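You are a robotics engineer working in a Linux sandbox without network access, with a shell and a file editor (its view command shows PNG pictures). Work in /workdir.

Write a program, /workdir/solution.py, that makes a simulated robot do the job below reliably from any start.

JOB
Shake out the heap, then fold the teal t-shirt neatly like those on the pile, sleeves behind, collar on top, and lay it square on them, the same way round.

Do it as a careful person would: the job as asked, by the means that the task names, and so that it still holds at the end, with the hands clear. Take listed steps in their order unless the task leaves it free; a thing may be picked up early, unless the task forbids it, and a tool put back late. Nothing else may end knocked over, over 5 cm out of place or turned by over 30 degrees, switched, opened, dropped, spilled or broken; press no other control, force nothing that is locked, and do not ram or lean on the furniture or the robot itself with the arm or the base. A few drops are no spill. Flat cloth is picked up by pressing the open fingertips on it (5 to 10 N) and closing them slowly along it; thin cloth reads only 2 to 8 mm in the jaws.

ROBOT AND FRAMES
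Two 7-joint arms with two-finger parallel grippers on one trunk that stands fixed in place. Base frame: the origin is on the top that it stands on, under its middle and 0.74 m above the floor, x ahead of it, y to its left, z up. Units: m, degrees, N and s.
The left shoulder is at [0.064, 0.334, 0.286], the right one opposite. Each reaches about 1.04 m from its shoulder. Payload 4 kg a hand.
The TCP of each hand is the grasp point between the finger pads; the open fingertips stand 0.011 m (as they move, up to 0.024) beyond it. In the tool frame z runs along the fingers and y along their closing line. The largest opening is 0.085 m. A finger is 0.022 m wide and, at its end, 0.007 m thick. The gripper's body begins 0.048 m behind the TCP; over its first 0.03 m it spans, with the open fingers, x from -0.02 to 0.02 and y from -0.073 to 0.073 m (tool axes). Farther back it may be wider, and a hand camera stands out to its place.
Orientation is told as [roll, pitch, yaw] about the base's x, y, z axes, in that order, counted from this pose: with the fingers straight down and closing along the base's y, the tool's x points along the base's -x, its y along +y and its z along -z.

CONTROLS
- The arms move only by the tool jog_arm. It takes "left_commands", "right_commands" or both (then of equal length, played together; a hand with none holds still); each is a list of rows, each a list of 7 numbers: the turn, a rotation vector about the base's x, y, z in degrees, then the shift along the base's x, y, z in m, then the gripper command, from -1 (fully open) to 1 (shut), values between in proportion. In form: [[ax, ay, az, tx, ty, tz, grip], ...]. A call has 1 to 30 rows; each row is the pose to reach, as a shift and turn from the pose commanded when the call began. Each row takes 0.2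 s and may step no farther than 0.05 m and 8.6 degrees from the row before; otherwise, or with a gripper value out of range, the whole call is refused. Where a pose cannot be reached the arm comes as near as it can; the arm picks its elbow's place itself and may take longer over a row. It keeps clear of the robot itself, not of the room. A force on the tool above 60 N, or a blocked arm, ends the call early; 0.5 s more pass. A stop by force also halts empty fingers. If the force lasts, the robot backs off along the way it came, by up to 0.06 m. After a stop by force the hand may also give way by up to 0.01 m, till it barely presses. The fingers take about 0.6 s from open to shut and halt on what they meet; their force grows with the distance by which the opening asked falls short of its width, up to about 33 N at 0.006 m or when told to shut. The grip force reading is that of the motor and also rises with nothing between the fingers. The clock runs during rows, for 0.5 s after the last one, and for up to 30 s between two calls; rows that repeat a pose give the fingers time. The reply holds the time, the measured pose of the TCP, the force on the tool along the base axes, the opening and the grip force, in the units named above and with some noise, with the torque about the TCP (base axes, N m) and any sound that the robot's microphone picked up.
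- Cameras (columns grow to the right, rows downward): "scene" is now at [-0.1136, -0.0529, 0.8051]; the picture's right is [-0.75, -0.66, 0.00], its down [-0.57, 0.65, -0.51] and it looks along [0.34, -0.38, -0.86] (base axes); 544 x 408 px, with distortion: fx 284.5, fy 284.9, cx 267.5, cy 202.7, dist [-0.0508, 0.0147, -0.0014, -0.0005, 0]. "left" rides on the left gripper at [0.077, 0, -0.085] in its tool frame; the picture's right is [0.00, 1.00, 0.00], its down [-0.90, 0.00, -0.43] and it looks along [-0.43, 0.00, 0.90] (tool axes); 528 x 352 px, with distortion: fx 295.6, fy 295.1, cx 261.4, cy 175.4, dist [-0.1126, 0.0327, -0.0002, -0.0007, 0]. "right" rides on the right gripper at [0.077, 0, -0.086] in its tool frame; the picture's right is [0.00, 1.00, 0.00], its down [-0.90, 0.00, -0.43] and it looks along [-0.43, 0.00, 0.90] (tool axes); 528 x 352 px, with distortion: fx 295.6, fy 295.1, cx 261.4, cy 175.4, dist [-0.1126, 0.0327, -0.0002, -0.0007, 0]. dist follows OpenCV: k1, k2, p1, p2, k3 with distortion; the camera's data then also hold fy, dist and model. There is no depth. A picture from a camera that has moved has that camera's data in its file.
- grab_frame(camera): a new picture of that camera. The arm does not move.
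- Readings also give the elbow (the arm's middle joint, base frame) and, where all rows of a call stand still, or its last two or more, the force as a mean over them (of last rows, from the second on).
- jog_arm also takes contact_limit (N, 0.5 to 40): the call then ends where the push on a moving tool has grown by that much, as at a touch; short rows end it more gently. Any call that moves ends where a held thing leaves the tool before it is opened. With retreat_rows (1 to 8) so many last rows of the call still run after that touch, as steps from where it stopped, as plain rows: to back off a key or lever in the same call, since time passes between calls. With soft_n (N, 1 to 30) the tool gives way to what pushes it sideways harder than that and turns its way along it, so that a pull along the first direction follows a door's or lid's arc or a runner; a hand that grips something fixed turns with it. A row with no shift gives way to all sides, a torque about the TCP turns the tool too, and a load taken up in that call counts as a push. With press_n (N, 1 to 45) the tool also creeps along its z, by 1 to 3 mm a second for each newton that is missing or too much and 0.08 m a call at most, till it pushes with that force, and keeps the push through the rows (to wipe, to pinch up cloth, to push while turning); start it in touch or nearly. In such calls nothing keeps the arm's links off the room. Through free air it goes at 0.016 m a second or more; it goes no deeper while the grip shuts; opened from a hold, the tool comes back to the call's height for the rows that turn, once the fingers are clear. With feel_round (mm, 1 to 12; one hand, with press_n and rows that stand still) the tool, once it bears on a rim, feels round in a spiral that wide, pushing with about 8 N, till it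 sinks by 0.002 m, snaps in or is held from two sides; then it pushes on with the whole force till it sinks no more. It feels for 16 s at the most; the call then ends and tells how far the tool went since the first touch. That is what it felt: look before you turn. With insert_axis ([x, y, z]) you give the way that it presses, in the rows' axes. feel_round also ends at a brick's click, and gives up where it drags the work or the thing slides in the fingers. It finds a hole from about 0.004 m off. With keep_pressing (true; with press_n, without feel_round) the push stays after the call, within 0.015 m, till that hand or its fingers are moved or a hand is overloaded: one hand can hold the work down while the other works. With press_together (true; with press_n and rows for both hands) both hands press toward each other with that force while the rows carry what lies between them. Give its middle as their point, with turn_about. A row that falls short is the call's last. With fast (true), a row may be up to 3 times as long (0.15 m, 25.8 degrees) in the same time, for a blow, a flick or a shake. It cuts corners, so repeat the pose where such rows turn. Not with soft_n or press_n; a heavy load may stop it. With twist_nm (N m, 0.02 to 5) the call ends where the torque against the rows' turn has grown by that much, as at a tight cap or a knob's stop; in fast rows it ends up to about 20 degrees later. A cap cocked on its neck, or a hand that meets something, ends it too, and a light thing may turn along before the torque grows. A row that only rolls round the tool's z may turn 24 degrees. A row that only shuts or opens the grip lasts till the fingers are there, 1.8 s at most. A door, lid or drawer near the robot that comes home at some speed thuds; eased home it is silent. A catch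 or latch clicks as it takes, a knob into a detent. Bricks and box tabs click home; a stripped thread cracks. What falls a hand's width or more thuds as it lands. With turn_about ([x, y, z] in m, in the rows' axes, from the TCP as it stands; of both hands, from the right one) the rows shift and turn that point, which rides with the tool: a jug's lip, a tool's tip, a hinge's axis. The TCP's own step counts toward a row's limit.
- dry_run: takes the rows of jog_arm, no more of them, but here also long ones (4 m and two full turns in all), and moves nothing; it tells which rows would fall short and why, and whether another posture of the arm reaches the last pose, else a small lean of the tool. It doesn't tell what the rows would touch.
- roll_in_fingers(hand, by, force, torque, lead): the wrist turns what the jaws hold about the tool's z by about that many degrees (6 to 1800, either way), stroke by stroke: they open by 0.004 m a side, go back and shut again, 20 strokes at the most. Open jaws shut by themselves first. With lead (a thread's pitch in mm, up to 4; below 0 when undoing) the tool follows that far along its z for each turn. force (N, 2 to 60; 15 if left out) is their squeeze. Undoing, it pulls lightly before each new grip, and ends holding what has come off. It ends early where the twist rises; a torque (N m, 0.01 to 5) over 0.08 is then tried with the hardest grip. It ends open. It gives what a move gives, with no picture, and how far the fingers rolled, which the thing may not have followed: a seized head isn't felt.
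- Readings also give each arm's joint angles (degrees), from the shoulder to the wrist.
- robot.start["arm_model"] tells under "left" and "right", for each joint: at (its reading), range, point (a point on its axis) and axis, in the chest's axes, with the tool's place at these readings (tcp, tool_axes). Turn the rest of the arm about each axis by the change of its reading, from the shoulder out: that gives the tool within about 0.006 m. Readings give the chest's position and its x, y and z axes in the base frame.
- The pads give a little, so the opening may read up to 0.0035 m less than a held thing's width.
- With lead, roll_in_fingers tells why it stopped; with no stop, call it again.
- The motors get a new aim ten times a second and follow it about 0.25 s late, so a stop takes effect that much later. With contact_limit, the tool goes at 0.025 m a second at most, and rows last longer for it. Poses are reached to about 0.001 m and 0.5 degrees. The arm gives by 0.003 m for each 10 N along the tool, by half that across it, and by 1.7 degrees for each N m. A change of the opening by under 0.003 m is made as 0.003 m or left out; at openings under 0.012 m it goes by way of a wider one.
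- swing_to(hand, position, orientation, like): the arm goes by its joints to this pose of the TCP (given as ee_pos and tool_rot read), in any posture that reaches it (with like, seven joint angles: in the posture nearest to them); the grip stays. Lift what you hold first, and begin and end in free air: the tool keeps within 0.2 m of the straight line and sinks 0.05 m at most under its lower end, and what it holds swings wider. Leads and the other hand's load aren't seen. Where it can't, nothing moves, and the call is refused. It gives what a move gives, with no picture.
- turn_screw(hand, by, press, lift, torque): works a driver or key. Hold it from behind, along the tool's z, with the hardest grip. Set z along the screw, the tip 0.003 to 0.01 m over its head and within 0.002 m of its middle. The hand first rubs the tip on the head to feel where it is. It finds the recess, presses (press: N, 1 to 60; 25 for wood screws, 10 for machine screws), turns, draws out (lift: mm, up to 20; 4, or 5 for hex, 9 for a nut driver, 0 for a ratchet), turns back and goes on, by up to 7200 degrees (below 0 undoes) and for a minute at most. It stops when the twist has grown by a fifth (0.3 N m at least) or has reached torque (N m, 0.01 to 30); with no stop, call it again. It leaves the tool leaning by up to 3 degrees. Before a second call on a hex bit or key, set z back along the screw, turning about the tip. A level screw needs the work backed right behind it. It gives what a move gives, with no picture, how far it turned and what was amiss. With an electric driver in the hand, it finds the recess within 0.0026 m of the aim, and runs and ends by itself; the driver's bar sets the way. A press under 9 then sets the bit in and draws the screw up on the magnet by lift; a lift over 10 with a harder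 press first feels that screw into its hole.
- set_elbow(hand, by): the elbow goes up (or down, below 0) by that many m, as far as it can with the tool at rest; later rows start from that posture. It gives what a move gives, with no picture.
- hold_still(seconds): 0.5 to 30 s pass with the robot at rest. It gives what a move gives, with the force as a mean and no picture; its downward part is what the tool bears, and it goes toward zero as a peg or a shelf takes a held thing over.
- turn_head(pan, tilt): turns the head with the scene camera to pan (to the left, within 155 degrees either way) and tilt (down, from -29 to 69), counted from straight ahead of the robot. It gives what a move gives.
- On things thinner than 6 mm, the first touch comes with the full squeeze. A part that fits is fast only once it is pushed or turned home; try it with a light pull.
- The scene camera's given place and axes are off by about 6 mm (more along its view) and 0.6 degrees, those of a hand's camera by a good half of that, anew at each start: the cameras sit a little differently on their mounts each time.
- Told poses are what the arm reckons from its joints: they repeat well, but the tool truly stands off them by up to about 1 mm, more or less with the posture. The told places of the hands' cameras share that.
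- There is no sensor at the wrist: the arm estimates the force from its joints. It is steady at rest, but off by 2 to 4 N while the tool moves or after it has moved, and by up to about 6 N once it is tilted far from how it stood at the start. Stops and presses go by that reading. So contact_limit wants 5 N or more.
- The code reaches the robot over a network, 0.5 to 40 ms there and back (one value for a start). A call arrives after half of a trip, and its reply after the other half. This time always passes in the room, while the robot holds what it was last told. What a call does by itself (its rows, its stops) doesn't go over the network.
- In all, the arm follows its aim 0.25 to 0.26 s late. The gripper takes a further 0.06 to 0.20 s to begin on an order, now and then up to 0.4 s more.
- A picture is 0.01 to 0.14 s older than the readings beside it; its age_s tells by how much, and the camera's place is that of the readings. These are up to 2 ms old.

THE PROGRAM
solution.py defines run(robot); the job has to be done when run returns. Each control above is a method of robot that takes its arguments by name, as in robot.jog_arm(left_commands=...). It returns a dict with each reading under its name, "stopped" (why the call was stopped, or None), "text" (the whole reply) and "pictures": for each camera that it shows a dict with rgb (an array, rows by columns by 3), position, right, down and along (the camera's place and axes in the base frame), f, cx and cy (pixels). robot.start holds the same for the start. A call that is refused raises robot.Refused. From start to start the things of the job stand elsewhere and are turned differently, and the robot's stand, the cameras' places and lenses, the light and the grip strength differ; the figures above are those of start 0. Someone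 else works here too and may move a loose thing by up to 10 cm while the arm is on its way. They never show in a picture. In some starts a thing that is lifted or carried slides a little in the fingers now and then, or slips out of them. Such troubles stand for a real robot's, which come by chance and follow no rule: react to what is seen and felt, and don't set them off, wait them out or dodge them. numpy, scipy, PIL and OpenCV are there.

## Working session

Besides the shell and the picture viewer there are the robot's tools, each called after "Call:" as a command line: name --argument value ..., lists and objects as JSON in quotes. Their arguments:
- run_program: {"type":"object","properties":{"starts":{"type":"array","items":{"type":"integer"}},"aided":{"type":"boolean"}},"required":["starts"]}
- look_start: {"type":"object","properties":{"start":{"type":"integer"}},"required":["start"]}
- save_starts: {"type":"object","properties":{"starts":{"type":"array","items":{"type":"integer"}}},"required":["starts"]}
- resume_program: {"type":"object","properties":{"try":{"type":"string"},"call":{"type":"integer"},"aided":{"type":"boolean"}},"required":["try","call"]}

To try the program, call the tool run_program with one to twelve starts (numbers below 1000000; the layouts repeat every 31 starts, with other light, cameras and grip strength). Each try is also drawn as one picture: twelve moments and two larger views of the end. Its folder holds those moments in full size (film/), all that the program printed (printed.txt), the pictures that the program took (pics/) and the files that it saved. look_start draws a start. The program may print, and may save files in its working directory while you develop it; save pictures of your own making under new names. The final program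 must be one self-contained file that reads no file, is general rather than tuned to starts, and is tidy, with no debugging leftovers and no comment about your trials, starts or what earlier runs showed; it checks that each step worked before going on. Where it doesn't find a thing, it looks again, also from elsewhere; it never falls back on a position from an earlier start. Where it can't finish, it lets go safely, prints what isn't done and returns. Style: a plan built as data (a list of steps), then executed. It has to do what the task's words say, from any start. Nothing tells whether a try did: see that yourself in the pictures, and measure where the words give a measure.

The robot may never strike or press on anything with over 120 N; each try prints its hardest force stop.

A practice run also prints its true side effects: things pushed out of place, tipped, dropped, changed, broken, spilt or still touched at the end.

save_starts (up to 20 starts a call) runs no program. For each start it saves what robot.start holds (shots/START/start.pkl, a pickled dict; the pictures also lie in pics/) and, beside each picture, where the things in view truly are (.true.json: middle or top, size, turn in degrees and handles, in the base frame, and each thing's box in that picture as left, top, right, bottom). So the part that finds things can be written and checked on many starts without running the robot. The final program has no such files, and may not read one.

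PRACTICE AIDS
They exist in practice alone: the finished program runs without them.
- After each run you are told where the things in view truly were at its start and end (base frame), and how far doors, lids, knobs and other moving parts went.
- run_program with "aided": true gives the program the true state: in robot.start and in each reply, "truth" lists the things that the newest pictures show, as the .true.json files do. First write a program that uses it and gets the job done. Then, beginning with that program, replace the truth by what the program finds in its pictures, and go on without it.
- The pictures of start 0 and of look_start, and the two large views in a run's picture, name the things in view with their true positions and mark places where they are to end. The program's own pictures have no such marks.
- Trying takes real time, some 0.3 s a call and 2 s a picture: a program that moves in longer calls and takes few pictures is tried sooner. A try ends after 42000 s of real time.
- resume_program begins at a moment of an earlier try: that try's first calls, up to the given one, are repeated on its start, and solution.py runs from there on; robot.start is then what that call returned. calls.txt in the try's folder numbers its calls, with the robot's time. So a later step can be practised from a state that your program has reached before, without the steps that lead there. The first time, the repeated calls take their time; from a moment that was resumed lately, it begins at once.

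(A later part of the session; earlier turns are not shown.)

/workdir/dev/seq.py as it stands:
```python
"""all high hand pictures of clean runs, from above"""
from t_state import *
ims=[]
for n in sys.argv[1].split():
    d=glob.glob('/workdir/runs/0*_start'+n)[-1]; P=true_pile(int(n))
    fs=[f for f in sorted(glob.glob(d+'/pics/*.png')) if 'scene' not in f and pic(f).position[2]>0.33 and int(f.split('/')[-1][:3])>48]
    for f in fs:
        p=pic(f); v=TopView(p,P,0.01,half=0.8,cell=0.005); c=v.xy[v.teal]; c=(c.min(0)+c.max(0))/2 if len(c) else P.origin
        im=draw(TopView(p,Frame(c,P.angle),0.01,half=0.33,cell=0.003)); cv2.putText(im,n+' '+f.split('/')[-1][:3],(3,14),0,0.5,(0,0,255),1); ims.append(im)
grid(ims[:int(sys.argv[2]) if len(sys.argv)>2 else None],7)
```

Call:
run_program --starts '[868,875,876,878,881,888,891,892,893,895,897,898]'

```text
start 868: the program ran to its end; ended at 423 s after 150 calls; force stops 0; side effects: none; picture: runs/053_start868/film.png
truly, at the start (base frame, m): teal t-shirt middle [0.439, -0.367, 0.031], its own corners (two of the hem, then the upper outer ends) [[0.467, -0.294, 0.001], [0.444, -0.363, 0.002], [0.326, -0.368, 0.001], [0.531, -0.352, 0.001]], the middle of its top edge [0.38, -0.432, 0.005], 21% lying open; folded teal t-shirt middle [0.241, -0.564, 0.031], turned 128.0 degrees; folded teal t-shirt middle [0.233, -0.552, 0.01], turned 125.0 degrees
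truly, at the end (base frame, m): teal t-shirt middle [0.252, -0.564, 0.058], its own corners (two of the hem, then the upper outer ends) [[0.214, -0.648, 0.053], [0.187, -0.603, 0.047], [0.235, -0.562, 0.049], [0.255, -0.602, 0.061]], the middle of its top edge [0.176, -0.629, 0.043], 24% lying open; folded teal t-shirt middle [0.247, -0.566, 0.031], turned 131.0 degrees; folded teal t-shirt middle [0.245, -0.554, 0.01], turned 129.0 degrees

start 875: the program ran to its end; ended at 379 s after 135 calls; force stops 0; side effects: none; picture: runs/053_start875/film.png
truly, at the start (base frame, m): teal t-shirt middle [0.506, 0.031, 0.031], its own corners (two of the hem, then the upper outer ends) [[0.491, 0.108, 0.001], [0.508, 0.037, 0.002], [0.411, -0.031, 0.001], [0.575, 0.093, 0.001]], the middle of its top edge [0.492, -0.056, 0.005], 20% lying open; folded teal t-shirt middle [0.476, -0.238, 0.031], turned -174.0 degrees; folded teal t-shirt middle [0.471, -0.24, 0.01], turned -177.0 degrees
truly, at the end (base frame, m): teal t-shirt middle [0.471, -0.229, 0.058], its own corners (two of the hem, then the upper outer ends) [[0.522, -0.3, 0.043], [0.455, -0.278, 0.048], [0.475, -0.25, 0.047], [0.436, -0.264, 0.064]], the middle of its top edge [0.479, -0.352, 0.042], 27% lying open; folded teal t-shirt middle [0.476, -0.238, 0.031], turned -174.0 degrees; folded teal t-shirt middle [0.471, -0.24, 0.01], turned -177.0 degrees

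start 876: the program ran to its end; ended at 412 s after 147 calls; force stops 0; side effects: none; picture: runs/053_start876/film.png
truly, at the start (base frame, m): teal t-shirt middle [0.497, 0.089, 0.031], its own corners (two of the hem, then the upper outer ends) [[0.483, 0.166, 0.001], [0.499, 0.095, 0.002], [0.401, 0.029, 0.001], [0.567, 0.15, 0.001]], the middle of its top edge [0.481, 0.002, 0.005], 20% lying open; folded teal t-shirt middle [0.472, -0.235, 0.031], turned 179.0 degrees; folded teal t-shirt middle [0.462, -0.233, 0.01], turned 176.0 degrees
truly, at the end (base frame, m): teal t-shirt middle [0.475, -0.226, 0.056], its own corners (two of the hem, then the upper outer ends) [[0.502, -0.292, 0.05], [0.415, -0.299, 0.048], [0.472, -0.241, 0.046], [0.498, -0.262, 0.061]], the middle of its top edge [0.473, -0.338, 0.043], 28% lying open; folded teal t-shirt middle [0.472, -0.235, 0.031], turned 179.0 degrees; folded teal t-shirt middle [0.462, -0.233, 0.01], turned 176.0 degrees

start 878: the program ran to its end; ended at 376 s after 135 calls; force stops 0; side effects: none; picture: runs/053_start878/film.png
truly, at the start (base frame, m): teal t-shirt middle [0.426, 0.065, 0.031], its own corners (two of the hem, then the upper outer ends) [[0.404, 0.14, 0.001], [0.428, 0.071, 0.002], [0.337, -0.005, 0.001], [0.49, 0.133, 0.001]], the middle of its top edge [0.419, -0.023, 0.005], 20% lying open; folded teal t-shirt middle [0.454, -0.237, 0.031], turned -179.0 degrees; folded teal t-shirt middle [0.445, -0.236, 0.01], turned 179.0 degrees
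truly, at the end (base frame, m): teal t-shirt middle [0.449, -0.217, 0.055], its own corners (two of the hem, then the upper outer ends) [[0.509, -0.279, 0.047], [0.419, -0.271, 0.047], [0.467, -0.249, 0.057], [0.421, -0.263, 0.072]], the middle of its top edge [0.463, -0.336, 0.043], 31% lying open; folded teal t-shirt middle [0.454, -0.237, 0.031], turned -179.0 degrees; folded teal t-shirt middle [0.445, -0.236, 0.01], turned 179.0 degrees

start 881: the program ran to its end; ended at 413 s after 157 calls; force stops 0; side effects: none; picture: runs/053_start881/film.png
truly, at the start (base frame, m): teal t-shirt middle [0.509, 0.074, 0.031], its own corners (two of the hem, then the upper outer ends) [[0.5, 0.151, 0.001], [0.511, 0.079, 0.002], [0.409, 0.02, 0.001], [0.583, 0.13, 0.001]], the middle of its top edge [0.488, -0.012, 0.005], 20% lying open; folded teal t-shirt middle [0.578, -0.238, 0.031], turned -179.0 degrees; folded teal t-shirt middle [0.569, -0.237, 0.01], turned 178.0 degrees
truly, at the end (base frame, m): teal t-shirt middle [0.577, -0.221, 0.057], its own corners (two of the hem, then the upper outer ends) [[0.619, -0.285, 0.047], [0.552, -0.275, 0.049], [0.581, -0.239, 0.054], [0.537, -0.281, 0.062]], the middle of its top edge [0.582, -0.338, 0.043], 27% lying open; folded teal t-shirt middle [0.578, -0.238, 0.031], turned -179.0 degrees; folded teal t-shirt middle [0.569, -0.237, 0.01], turned 178.0 degrees

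start 888: the program ran to its end; ended at 378 s after 135 calls; force stops 0; side effects: none; picture: runs/053_start888/film.png
truly, at the start (base frame, m): teal t-shirt middle [0.489, 0.089, 0.031], its own corners (two of the hem, then the upper outer ends) [[0.467, 0.164, 0.001], [0.491, 0.095, 0.002], [0.4, 0.019, 0.001], [0.553, 0.157, 0.001]], the middle of its top edge [0.482, 0.002, 0.005], 20% lying open; folded teal t-shirt middle [0.424, -0.227, 0.031], turned -171.0 degrees; folded teal t-shirt middle [0.422, -0.229, 0.01], turned -173.0 degrees
truly, at the end (base frame, m): teal t-shirt middle [0.419, -0.22, 0.057], its own corners (two of the hem, then the upper outer ends) [[0.467, -0.289, 0.049], [0.388, -0.29, 0.049], [0.405, -0.255, 0.053], [0.385, -0.256, 0.067]], the middle of its top edge [0.458, -0.326, 0.043], 28% lying open; folded teal t-shirt middle [0.425, -0.227, 0.031], turned -171.0 degrees; folded teal t-shirt middle [0.422, -0.229, 0.01], turned -173.0 degrees

start 891: the program ran to its end; ended at 384 s after 135 calls; force stops 0; side effects: none; picture: runs/053_start891/film.png
truly, at the start (base frame, m): teal t-shirt middle [0.414, 0.092, 0.031], its own corners (two of the hem, then the upper outer ends) [[0.377, 0.161, 0.001], [0.414, 0.098, 0.002], [0.341, 0.005, 0.001], [0.462, 0.171, 0.001]], the middle of its top edge [0.425, 0.004, 0.005], 20% lying open; folded teal t-shirt middle [0.478, -0.233, 0.031], turned 174.0 degrees; folded teal t-shirt middle [0.464, -0.231, 0.01], turned 172.0 degrees
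truly, at the end (base frame, m): teal t-shirt middle [0.48, -0.209, 0.055], its own corners (two of the hem, then the upper outer ends) [[0.52, -0.278, 0.051], [0.445, -0.271, 0.043], [0.497, -0.238, 0.05], [0.441, -0.256, 0.07]], the middle of its top edge [0.465, -0.326, 0.043], 29% lying open; folded teal t-shirt middle [0.478, -0.233, 0.031], turned 174.0 degrees; folded teal t-shirt middle [0.464, -0.231, 0.01], turned 172.0 degrees

start 892: the program ran to its end; ended at 405 s after 146 calls; force stops 0; side effects: none; picture: runs/053_start892/film.png
truly, at the start (base frame, m): teal t-shirt middle [0.56, 0.091, 0.031], its own corners (two of the hem, then the upper outer ends) [[0.58, 0.167, 0.001], [0.565, 0.096, 0.002], [0.448, 0.077, 0.001], [0.65, 0.117, 0.001]], the middle of its top edge [0.51, 0.019, 0.005], 20% lying open; folded teal t-shirt middle [0.483, -0.236, 0.031], turned -174.0 degrees; folded teal t-shirt middle [0.478, -0.238, 0.01], turned -176.0 degrees
truly, at the end (base frame, m): teal t-shirt middle [0.487, -0.228, 0.055], its own corners (two of the hem, then the upper outer ends) [[0.538, -0.259, 0.051], [0.463, -0.28, 0.046], [0.507, -0.286, 0.048], [0.474, -0.302, 0.06]], the middle of its top edge [0.515, -0.339, 0.043], 30% lying open; folded teal t-shirt middle [0.483, -0.236, 0.031], turned -174.0 degrees; folded teal t-shirt middle [0.478, -0.238, 0.01], turned -176.0 degrees

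start 893: the program ran to its end; ended at 379 s after 135 calls; force stops 0; side effects: none; picture: runs/053_start893/film.png
truly, at the start (base frame, m): teal t-shirt middle [0.407, 0.058, 0.031], its own corners (two of the hem, then the upper outer ends) [[0.415, 0.136, 0.001], [0.411, 0.063, 0.002], [0.298, 0.027, 0.001], [0.492, 0.097, 0.001]], the middle of its top edge [0.368, -0.02, 0.005], 21% lying open; folded teal t-shirt middle [0.485, -0.232, 0.031], turned -177.0 degrees; folded teal t-shirt middle [0.478, -0.232, 0.01], turned -180.0 degrees
truly, at the end (base frame, m): teal t-shirt middle [0.479, -0.216, 0.056], its own corners (two of the hem, then the upper outer ends) [[0.536, -0.303, 0.044], [0.42, -0.275, 0.05], [0.488, -0.238, 0.05], [0.464, -0.29, 0.056]], the middle of its top edge [0.484, -0.331, 0.043], 30% lying open; folded teal t-shirt middle [0.485, -0.232, 0.031], turned -177.0 degrees; folded teal t-shirt middle [0.478, -0.232, 0.01], turned -180.0 degrees

start 895: the program ran to its end; ended at 388 s after 135 calls; force stops 0; side effects: none; picture: runs/053_start895/film.png
truly, at the start (base frame, m): teal t-shirt middle [0.618, 0.065, 0.031], its own corners (two of the hem, then the upper outer ends) [[0.608, 0.143, 0.001], [0.62, 0.071, 0.002], [0.519, 0.01, 0.001], [0.691, 0.122, 0.001]], the middle of its top edge [0.597, -0.02, 0.005], 20% lying open; folded teal t-shirt middle [0.538, -0.21, 0.031], turned -172.0 degrees; folded teal t-shirt middle [0.535, -0.212, 0.01], turned -175.0 degrees
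truly, at the end (base frame, m): teal t-shirt middle [0.543, -0.203, 0.056], its own corners (two of the hem, then the upper outer ends) [[0.591, -0.259, 0.051], [0.522, -0.259, 0.05], [0.524, -0.222, 0.05], [0.566, -0.233, 0.059]], the middle of its top edge [0.553, -0.328, 0.032], 29% lying open; folded teal t-shirt middle [0.538, -0.21, 0.031], turned -172.0 degrees; folded teal t-shirt middle [0.535, -0.212, 0.01], turned -175.0 degrees

start 897: the program ran to its end; ended at 415 s after 144 calls; force stops 0; side effects: none; picture: runs/053_start897/film.png
truly, at the start (base frame, m): teal t-shirt middle [0.423, -0.352, 0.031], its own corners (two of the hem, then the upper outer ends) [[0.486, -0.305, 0.001], [0.429, -0.351, 0.002], [0.327, -0.293, 0.001], [0.509, -0.387, 0.001]], the middle of its top edge [0.339, -0.376, 0.005], 21% lying open; folded teal t-shirt middle [0.217, -0.526, 0.031], turned 137.0 degrees; folded teal t-shirt middle [0.212, -0.52, 0.01], turned 134.0 degrees
truly, at the end (base frame, m): teal t-shirt middle [0.225, -0.508, 0.058], its own corners (two of the hem, then the upper outer ends) [[0.208, -0.576, 0.049], [0.169, -0.526, 0.044], [0.223, -0.543, 0.053], [0.206, -0.517, 0.071]], the middle of its top edge [0.165, -0.582, 0.043], 26% lying open; folded teal t-shirt middle [0.226, -0.526, 0.031], turned 141.0 degrees; folded teal t-shirt middle [0.219, -0.526, 0.01], turned 139.0 degrees

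start 898: the program ran to its end; ended at 375 s after 138 calls; force stops 0; side effects: none; picture: runs/053_start898/film.png
truly, at the start (base frame, m): teal t-shirt middle [0.579, -0.302, 0.031], its own corners (two of the hem, then the upper outer ends) [[0.614, -0.233, 0.001], [0.584, -0.299, 0.002], [0.466, -0.292, 0.001], [0.672, -0.296, 0.001]], the middle of its top edge [0.514, -0.361, 0.005], 20% lying open; folded teal t-shirt middle [0.332, -0.432, 0.031], turned 136.0 degrees; folded teal t-shirt middle [0.327, -0.426, 0.01], turned 134.0 degrees
truly, at the end (base frame, m): teal t-shirt middle [0.346, -0.421, 0.056], its own corners (two of the hem, then the upper outer ends) [[0.318, -0.481, 0.051], [0.292, -0.437, 0.051], [0.313, -0.429, 0.047], [0.328, -0.426, 0.067]], the middle of its top edge [0.261, -0.519, 0.043], 28% lying open; folded teal t-shirt middle [0.332, -0.432, 0.031], turned 136.0 degrees; folded teal t-shirt middle [0.327, -0.426, 0.01], turned 134.0 degrees
```

```bash
cd /workdir/src; export PYTHONPATH=.:../dev:$PYTHONPATH; cat ../runs/053_*/printed.txt; python3 ../dev/clean.py '053_*' 868=0.247,-0.566,131 897=0.226,-0.526,141
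```

```text
868 L 0 size 218 x 181  beyond pile: fold   1 collar -12 left   6 right -14  out of own side  5  3 turn 0.5
875 L 7 size 231 x 186  beyond pile: fold  -6 collar   7 left  -1 right   0  out of own side  3  7 turn -1.5
876 L 8 size 237 x 199  beyond pile: fold   2 collar   9 left   8 right   1  out of own side  2  6 turn 1.5
878 L10 size 243 x 208  beyond pile: fold  20 collar  -1 left  12 right   5  out of own side  8  7 turn 3.0
881 L13 size 236 x 186  beyond pile: fold   7 collar  -1 left   2 right  -5  out of own side  7  6 turn 3.5
888 L20 size 226 x 194  beyond pile: fold   2 collar  -3 left   5 right   0  out of own side  4  7 turn 1.5
891 L23 size 242 x 196  beyond pile: fold  23 collar  -5 left   5 right   0  out of own side  7  5 turn 2.0
892 L24 size 239 x 200  beyond pile: fold   8 collar   7 left  17 right  -7  out of own side  5  6 turn 3.0
893 L25 size 234 x 211  beyond pile: fold   5 collar  -1 left  14 right   9  out of own side 16  4 turn 2.0
895 L27 size 240 x 192  beyond pile: fold   0 collar  15 left  12 right  -8  out of own side  4  6 turn 3.0
897 L29 size 228 x 193  beyond pile: fold  -1 collar   3 left -13 right  18  out of own side  1  9 turn 1.5
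898 L30 size 240 x 178  beyond pile: fold  11 collar  -0 left  -6 right  -4  out of own side  3  2 turn 1.0
```

View /workdir/pics/v.png

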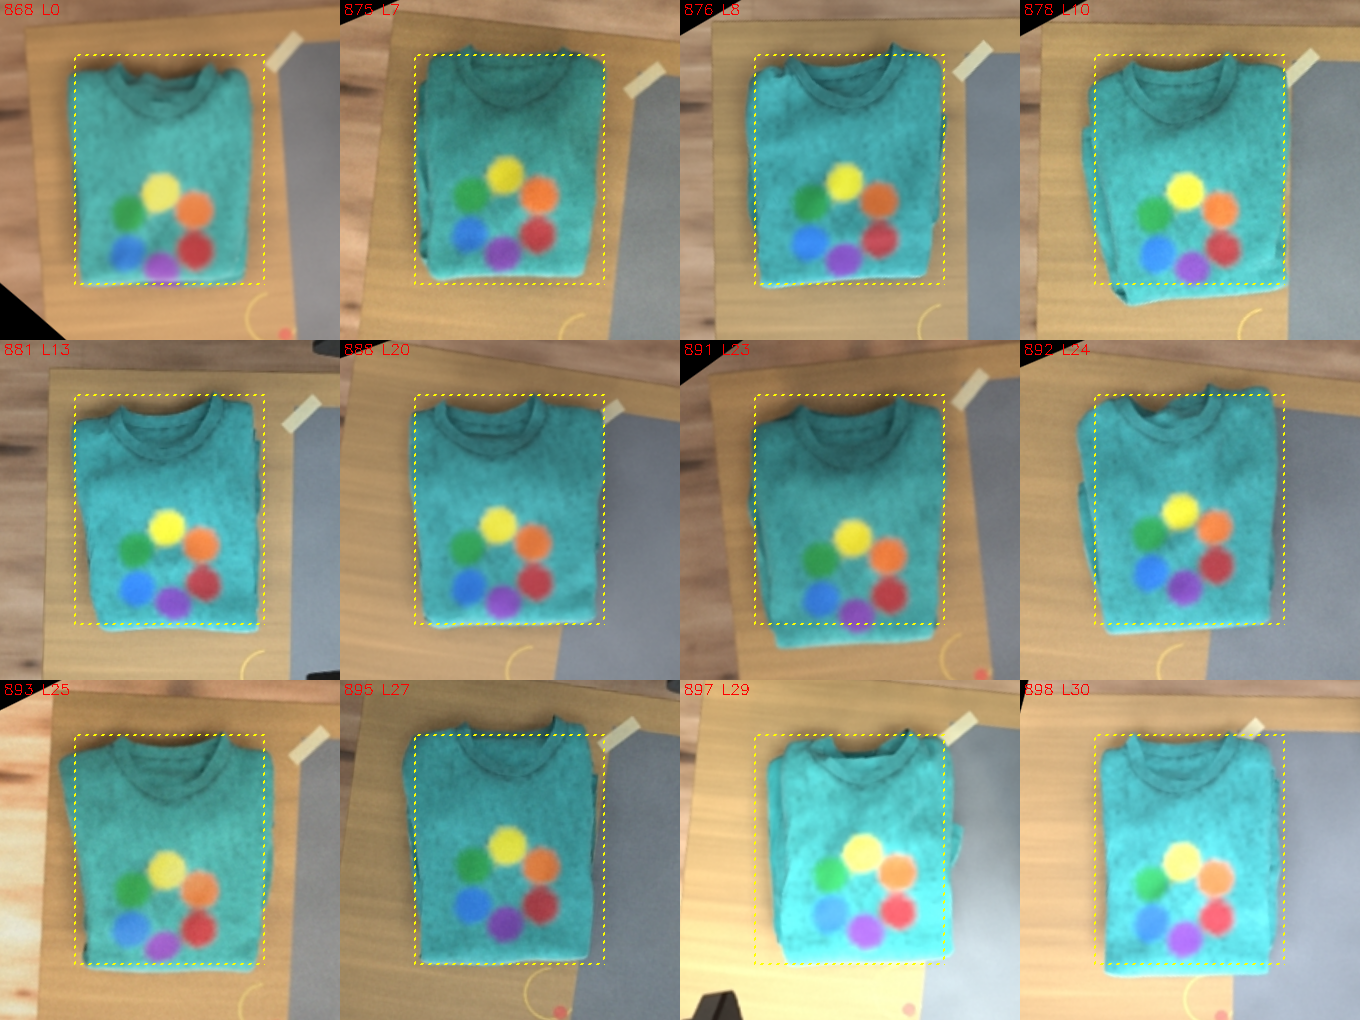

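```bash
cd /workdir/src; export PYTHONPATH=.:../dev:$PYTHONPATH; for d in ../runs/05[23]_*; do printf "%s " ${d: -3}; awk 'NR>34{c=($4=="swing_to")?"s":($4=="grab_frame")?"P":($4=="set_elbow")?"e":"j"; printf "%s",c} END{print ""}' $d/calls.txt | sed -E 's/jP/L/g; s/s+/ /g'; done; python3 ../dev/seq.py "842 853 876 881 892"; cmp ../solution.py ../old/ctx23a/solution.py && cmp ../solution.py ../runs/053_start898/solution.py && echo "solution.py is the tested file"
```

```text
838 jjjj L LLjjjjjLj L LLjjjjjjjj L L LLjjjj L LLjjjj L LLjjjjjj L LLjjjjj L 
839 jjjj L LLjjjjjLj L LLjjjjjjj L L LLjjjj L LLjjjj L LLjjjjjj L LLjjjjj L 
842  L LLjjjjjjLj L L LLjjjjjjj L L L LLjjjj L L LLjjjj L LLjjjj L L LLjjjjjj L 
846  L LLjjjjjjLj L LLjjjjjjj L LLjjjj L LLjjjj L LLjjjj L L LLjjjjjj L 
849  L LLjjjjjjLj L LLjjjjjjj L L LLjjjj L LLjjjj L LLjjjj L L LLjjjjjj L 
852  L LLjjjjjejLjj L LLjjjjjjjj L LLjjjj L LLjjjj L LLjjjj L j L L LLjjjjjj L j L 
853 j L LLjjjjjLj L LLjjjj L L LLjjjjjjjjj L L LLjjjj L LLjjjj L LLjjjjjj L LLjjjjj L 
854  L LLjjjjjLj L LLjjjjjjjj L LLjjjj L LLjjjj L L LLjjjj L L LLjjjjjj L 
856  L LLjjjjjjLj L LLjjjjjjjj L LLjjjj L LLjjjj L LLjjjj L L LLjjjjjj L 
859  L LLjjjjjjLj L L LLjjjjjjjj L LLjjjj L L LLjjjj L LLjjjj L L LLjjjjj L 
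863 j L LLjjjjjjLj L LLjjjjjjj L LLjjjj L LLjjjj L LLjjjjjj L LLjjjjj L 
865  L LLjjjjjjLj L L LLjjjjjjj L L LLjjjj L L LLjjjj L LLjjjjj L L LLjjjjjj L 
868  L LLjjjjjLj L L LLjjjjjjj L L LLjjjj L LLjjjj L LLjjjj L j L L LLjjjjj L j L 
875  L LLjjjjjLj L LLjjjjjjj L LLjjjj L LLjjjj L LLjjjjj L L LLjjjjjj L 
876  L LLjjjjjLj L L LLjjjjjjj L L LLjjjj L L LLjjjj L LLjjjjj L L LLjjjjjj L 
878  L LLjjjjjjLj L LLjjjjjjj L LLjjjj L LLjjjj L LLjjjj L L LLjjjjjj L 
881  L LLjjjjjjLj L LLjjjjjjj L L LLjjjj L LLjjjj L Ljjjj Ljjjj L LLjjjj L L LLjjjjjj L 
888  L LLjjjjjjLj L LLjjjjjjj L LLjjjj L LLjjjj L LLjjjjj L L LLjjjjjj L 
891  L LLjjjjjLj L LLjjjjjjj L LLjjjj L LLjjjj L LLjjjj L L LLjjjjjj L 
892  L LLjjjjjjLj L LLjjjjjjjj L LLjjjj L LLjjjj L LLjjjj LLjjjj L L LLjjjjjj L 
893  L LLjjjjjLj L LLjjjjjjj L LLjjjj L LLjjjj L LLjjjj L L LLjjjjjj L 
895  L LLjjjjjjLj L LLjjjjjjj L LLjjjj L LLjjjj L LLjjjj L L LLjjjjjj L 
897  L LLjjjjjLj L LLjjjjjjj L LLjjjj L LLjjjj L LLjjjj L j L L LLjjjjj L j L 
898  L LLjjjjjLj L LLjjjjjjj L L LLjjjj L LLjjjj L LLjjjjj L L LLjjjjj L 
solution.py is the tested file
```

View /workdir/pics/v.png

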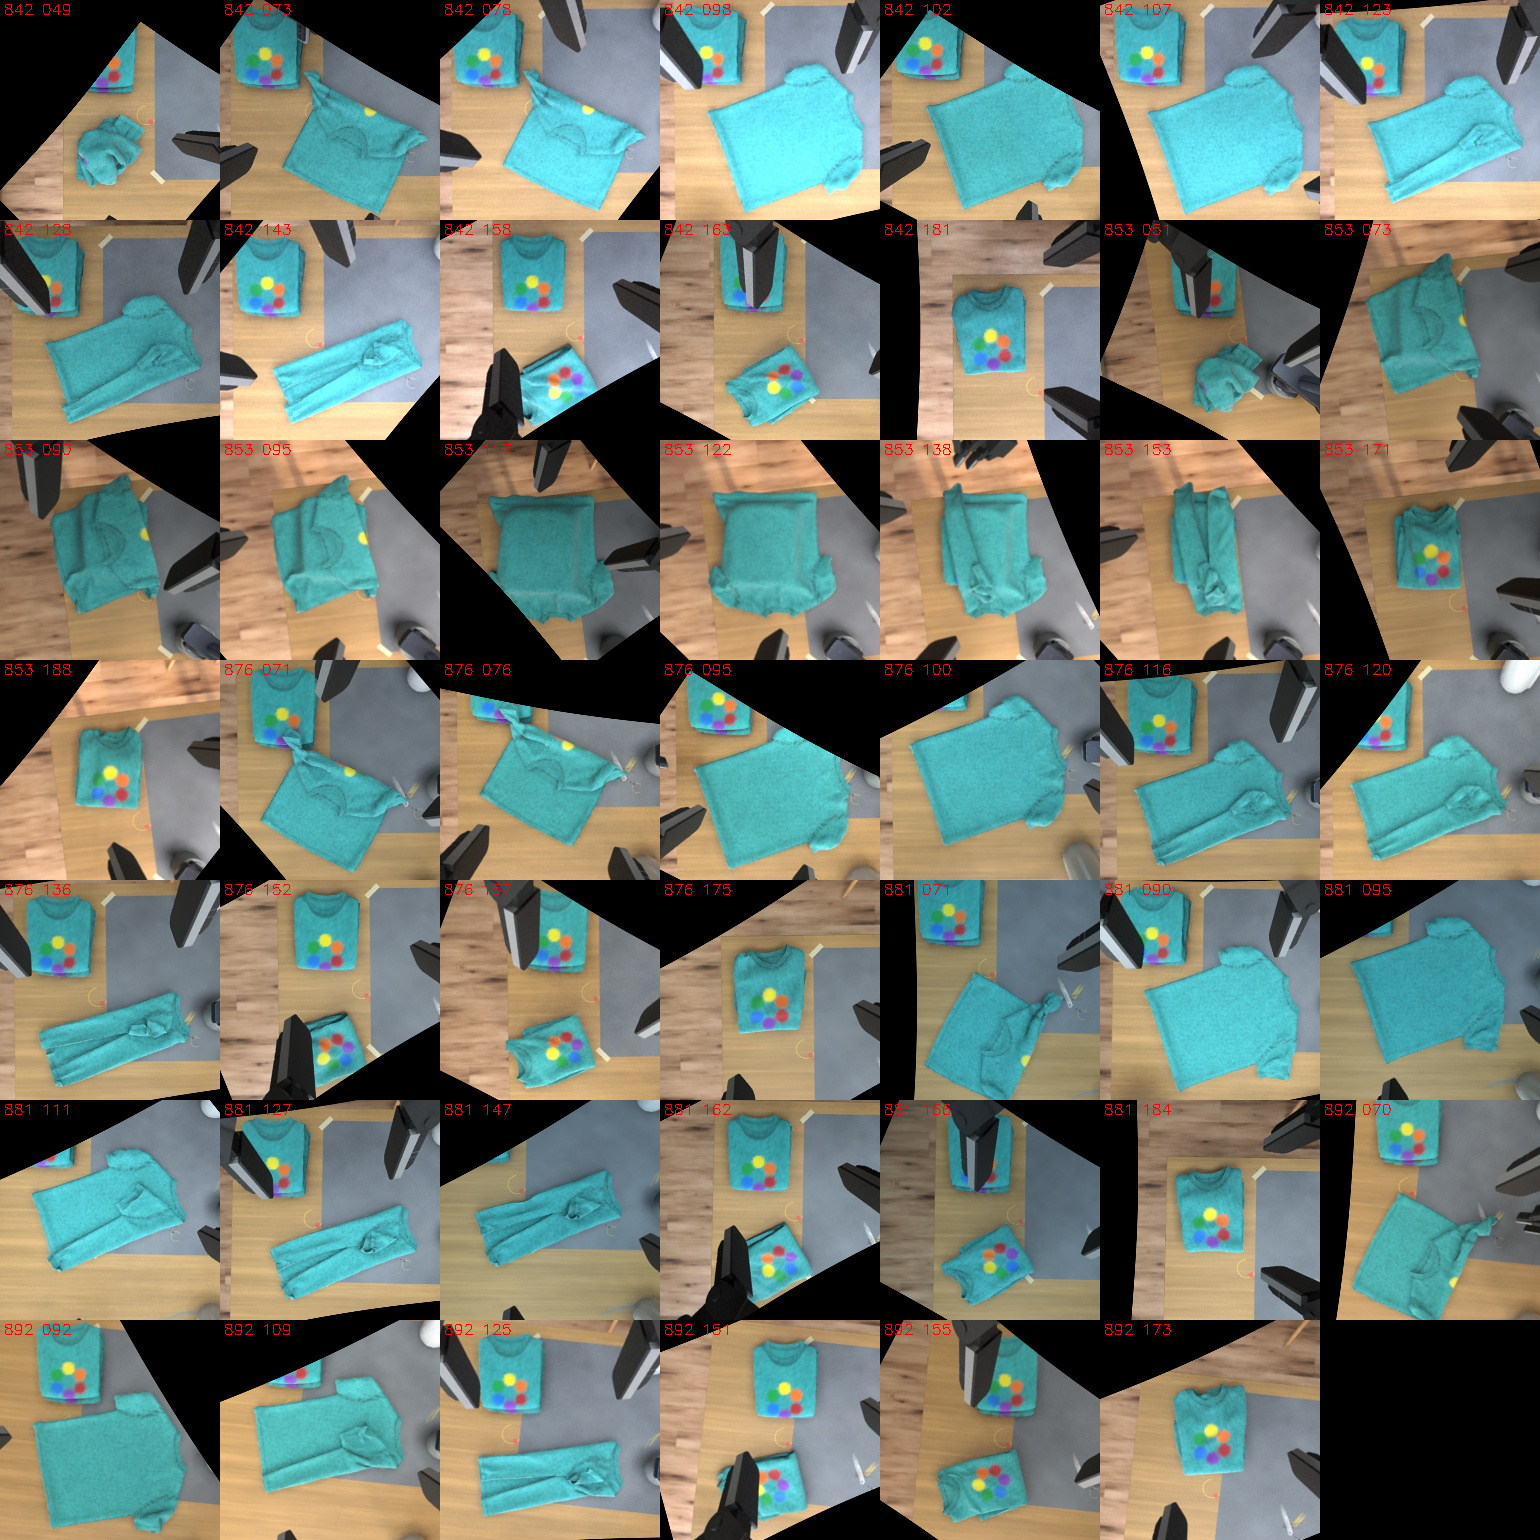

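```bash
cd /workdir && cmp solution.py old/ctx23a/solution.py && echo "same as tested build" && wc -l solution.py && python3 -c "import ast;ast.parse(open('solution.py').read());print('parses')" && grep -nE "open\(|truth|pickle|imwrite|np\.load|np\.save|imread" solution.py; grep -nE "^(import|from) " solution.py
```

```text
same as tested build
1939 solution.py
parses
5:import itertools
6:from contextlib import suppress
7:from dataclasses import dataclass, field, replace
8:from functools import cached_property
9:from math import ceil
11:import cv2
12:import numpy as np
13:from scipy import ndimage
14:from scipy.spatial.transform import Rotation
```

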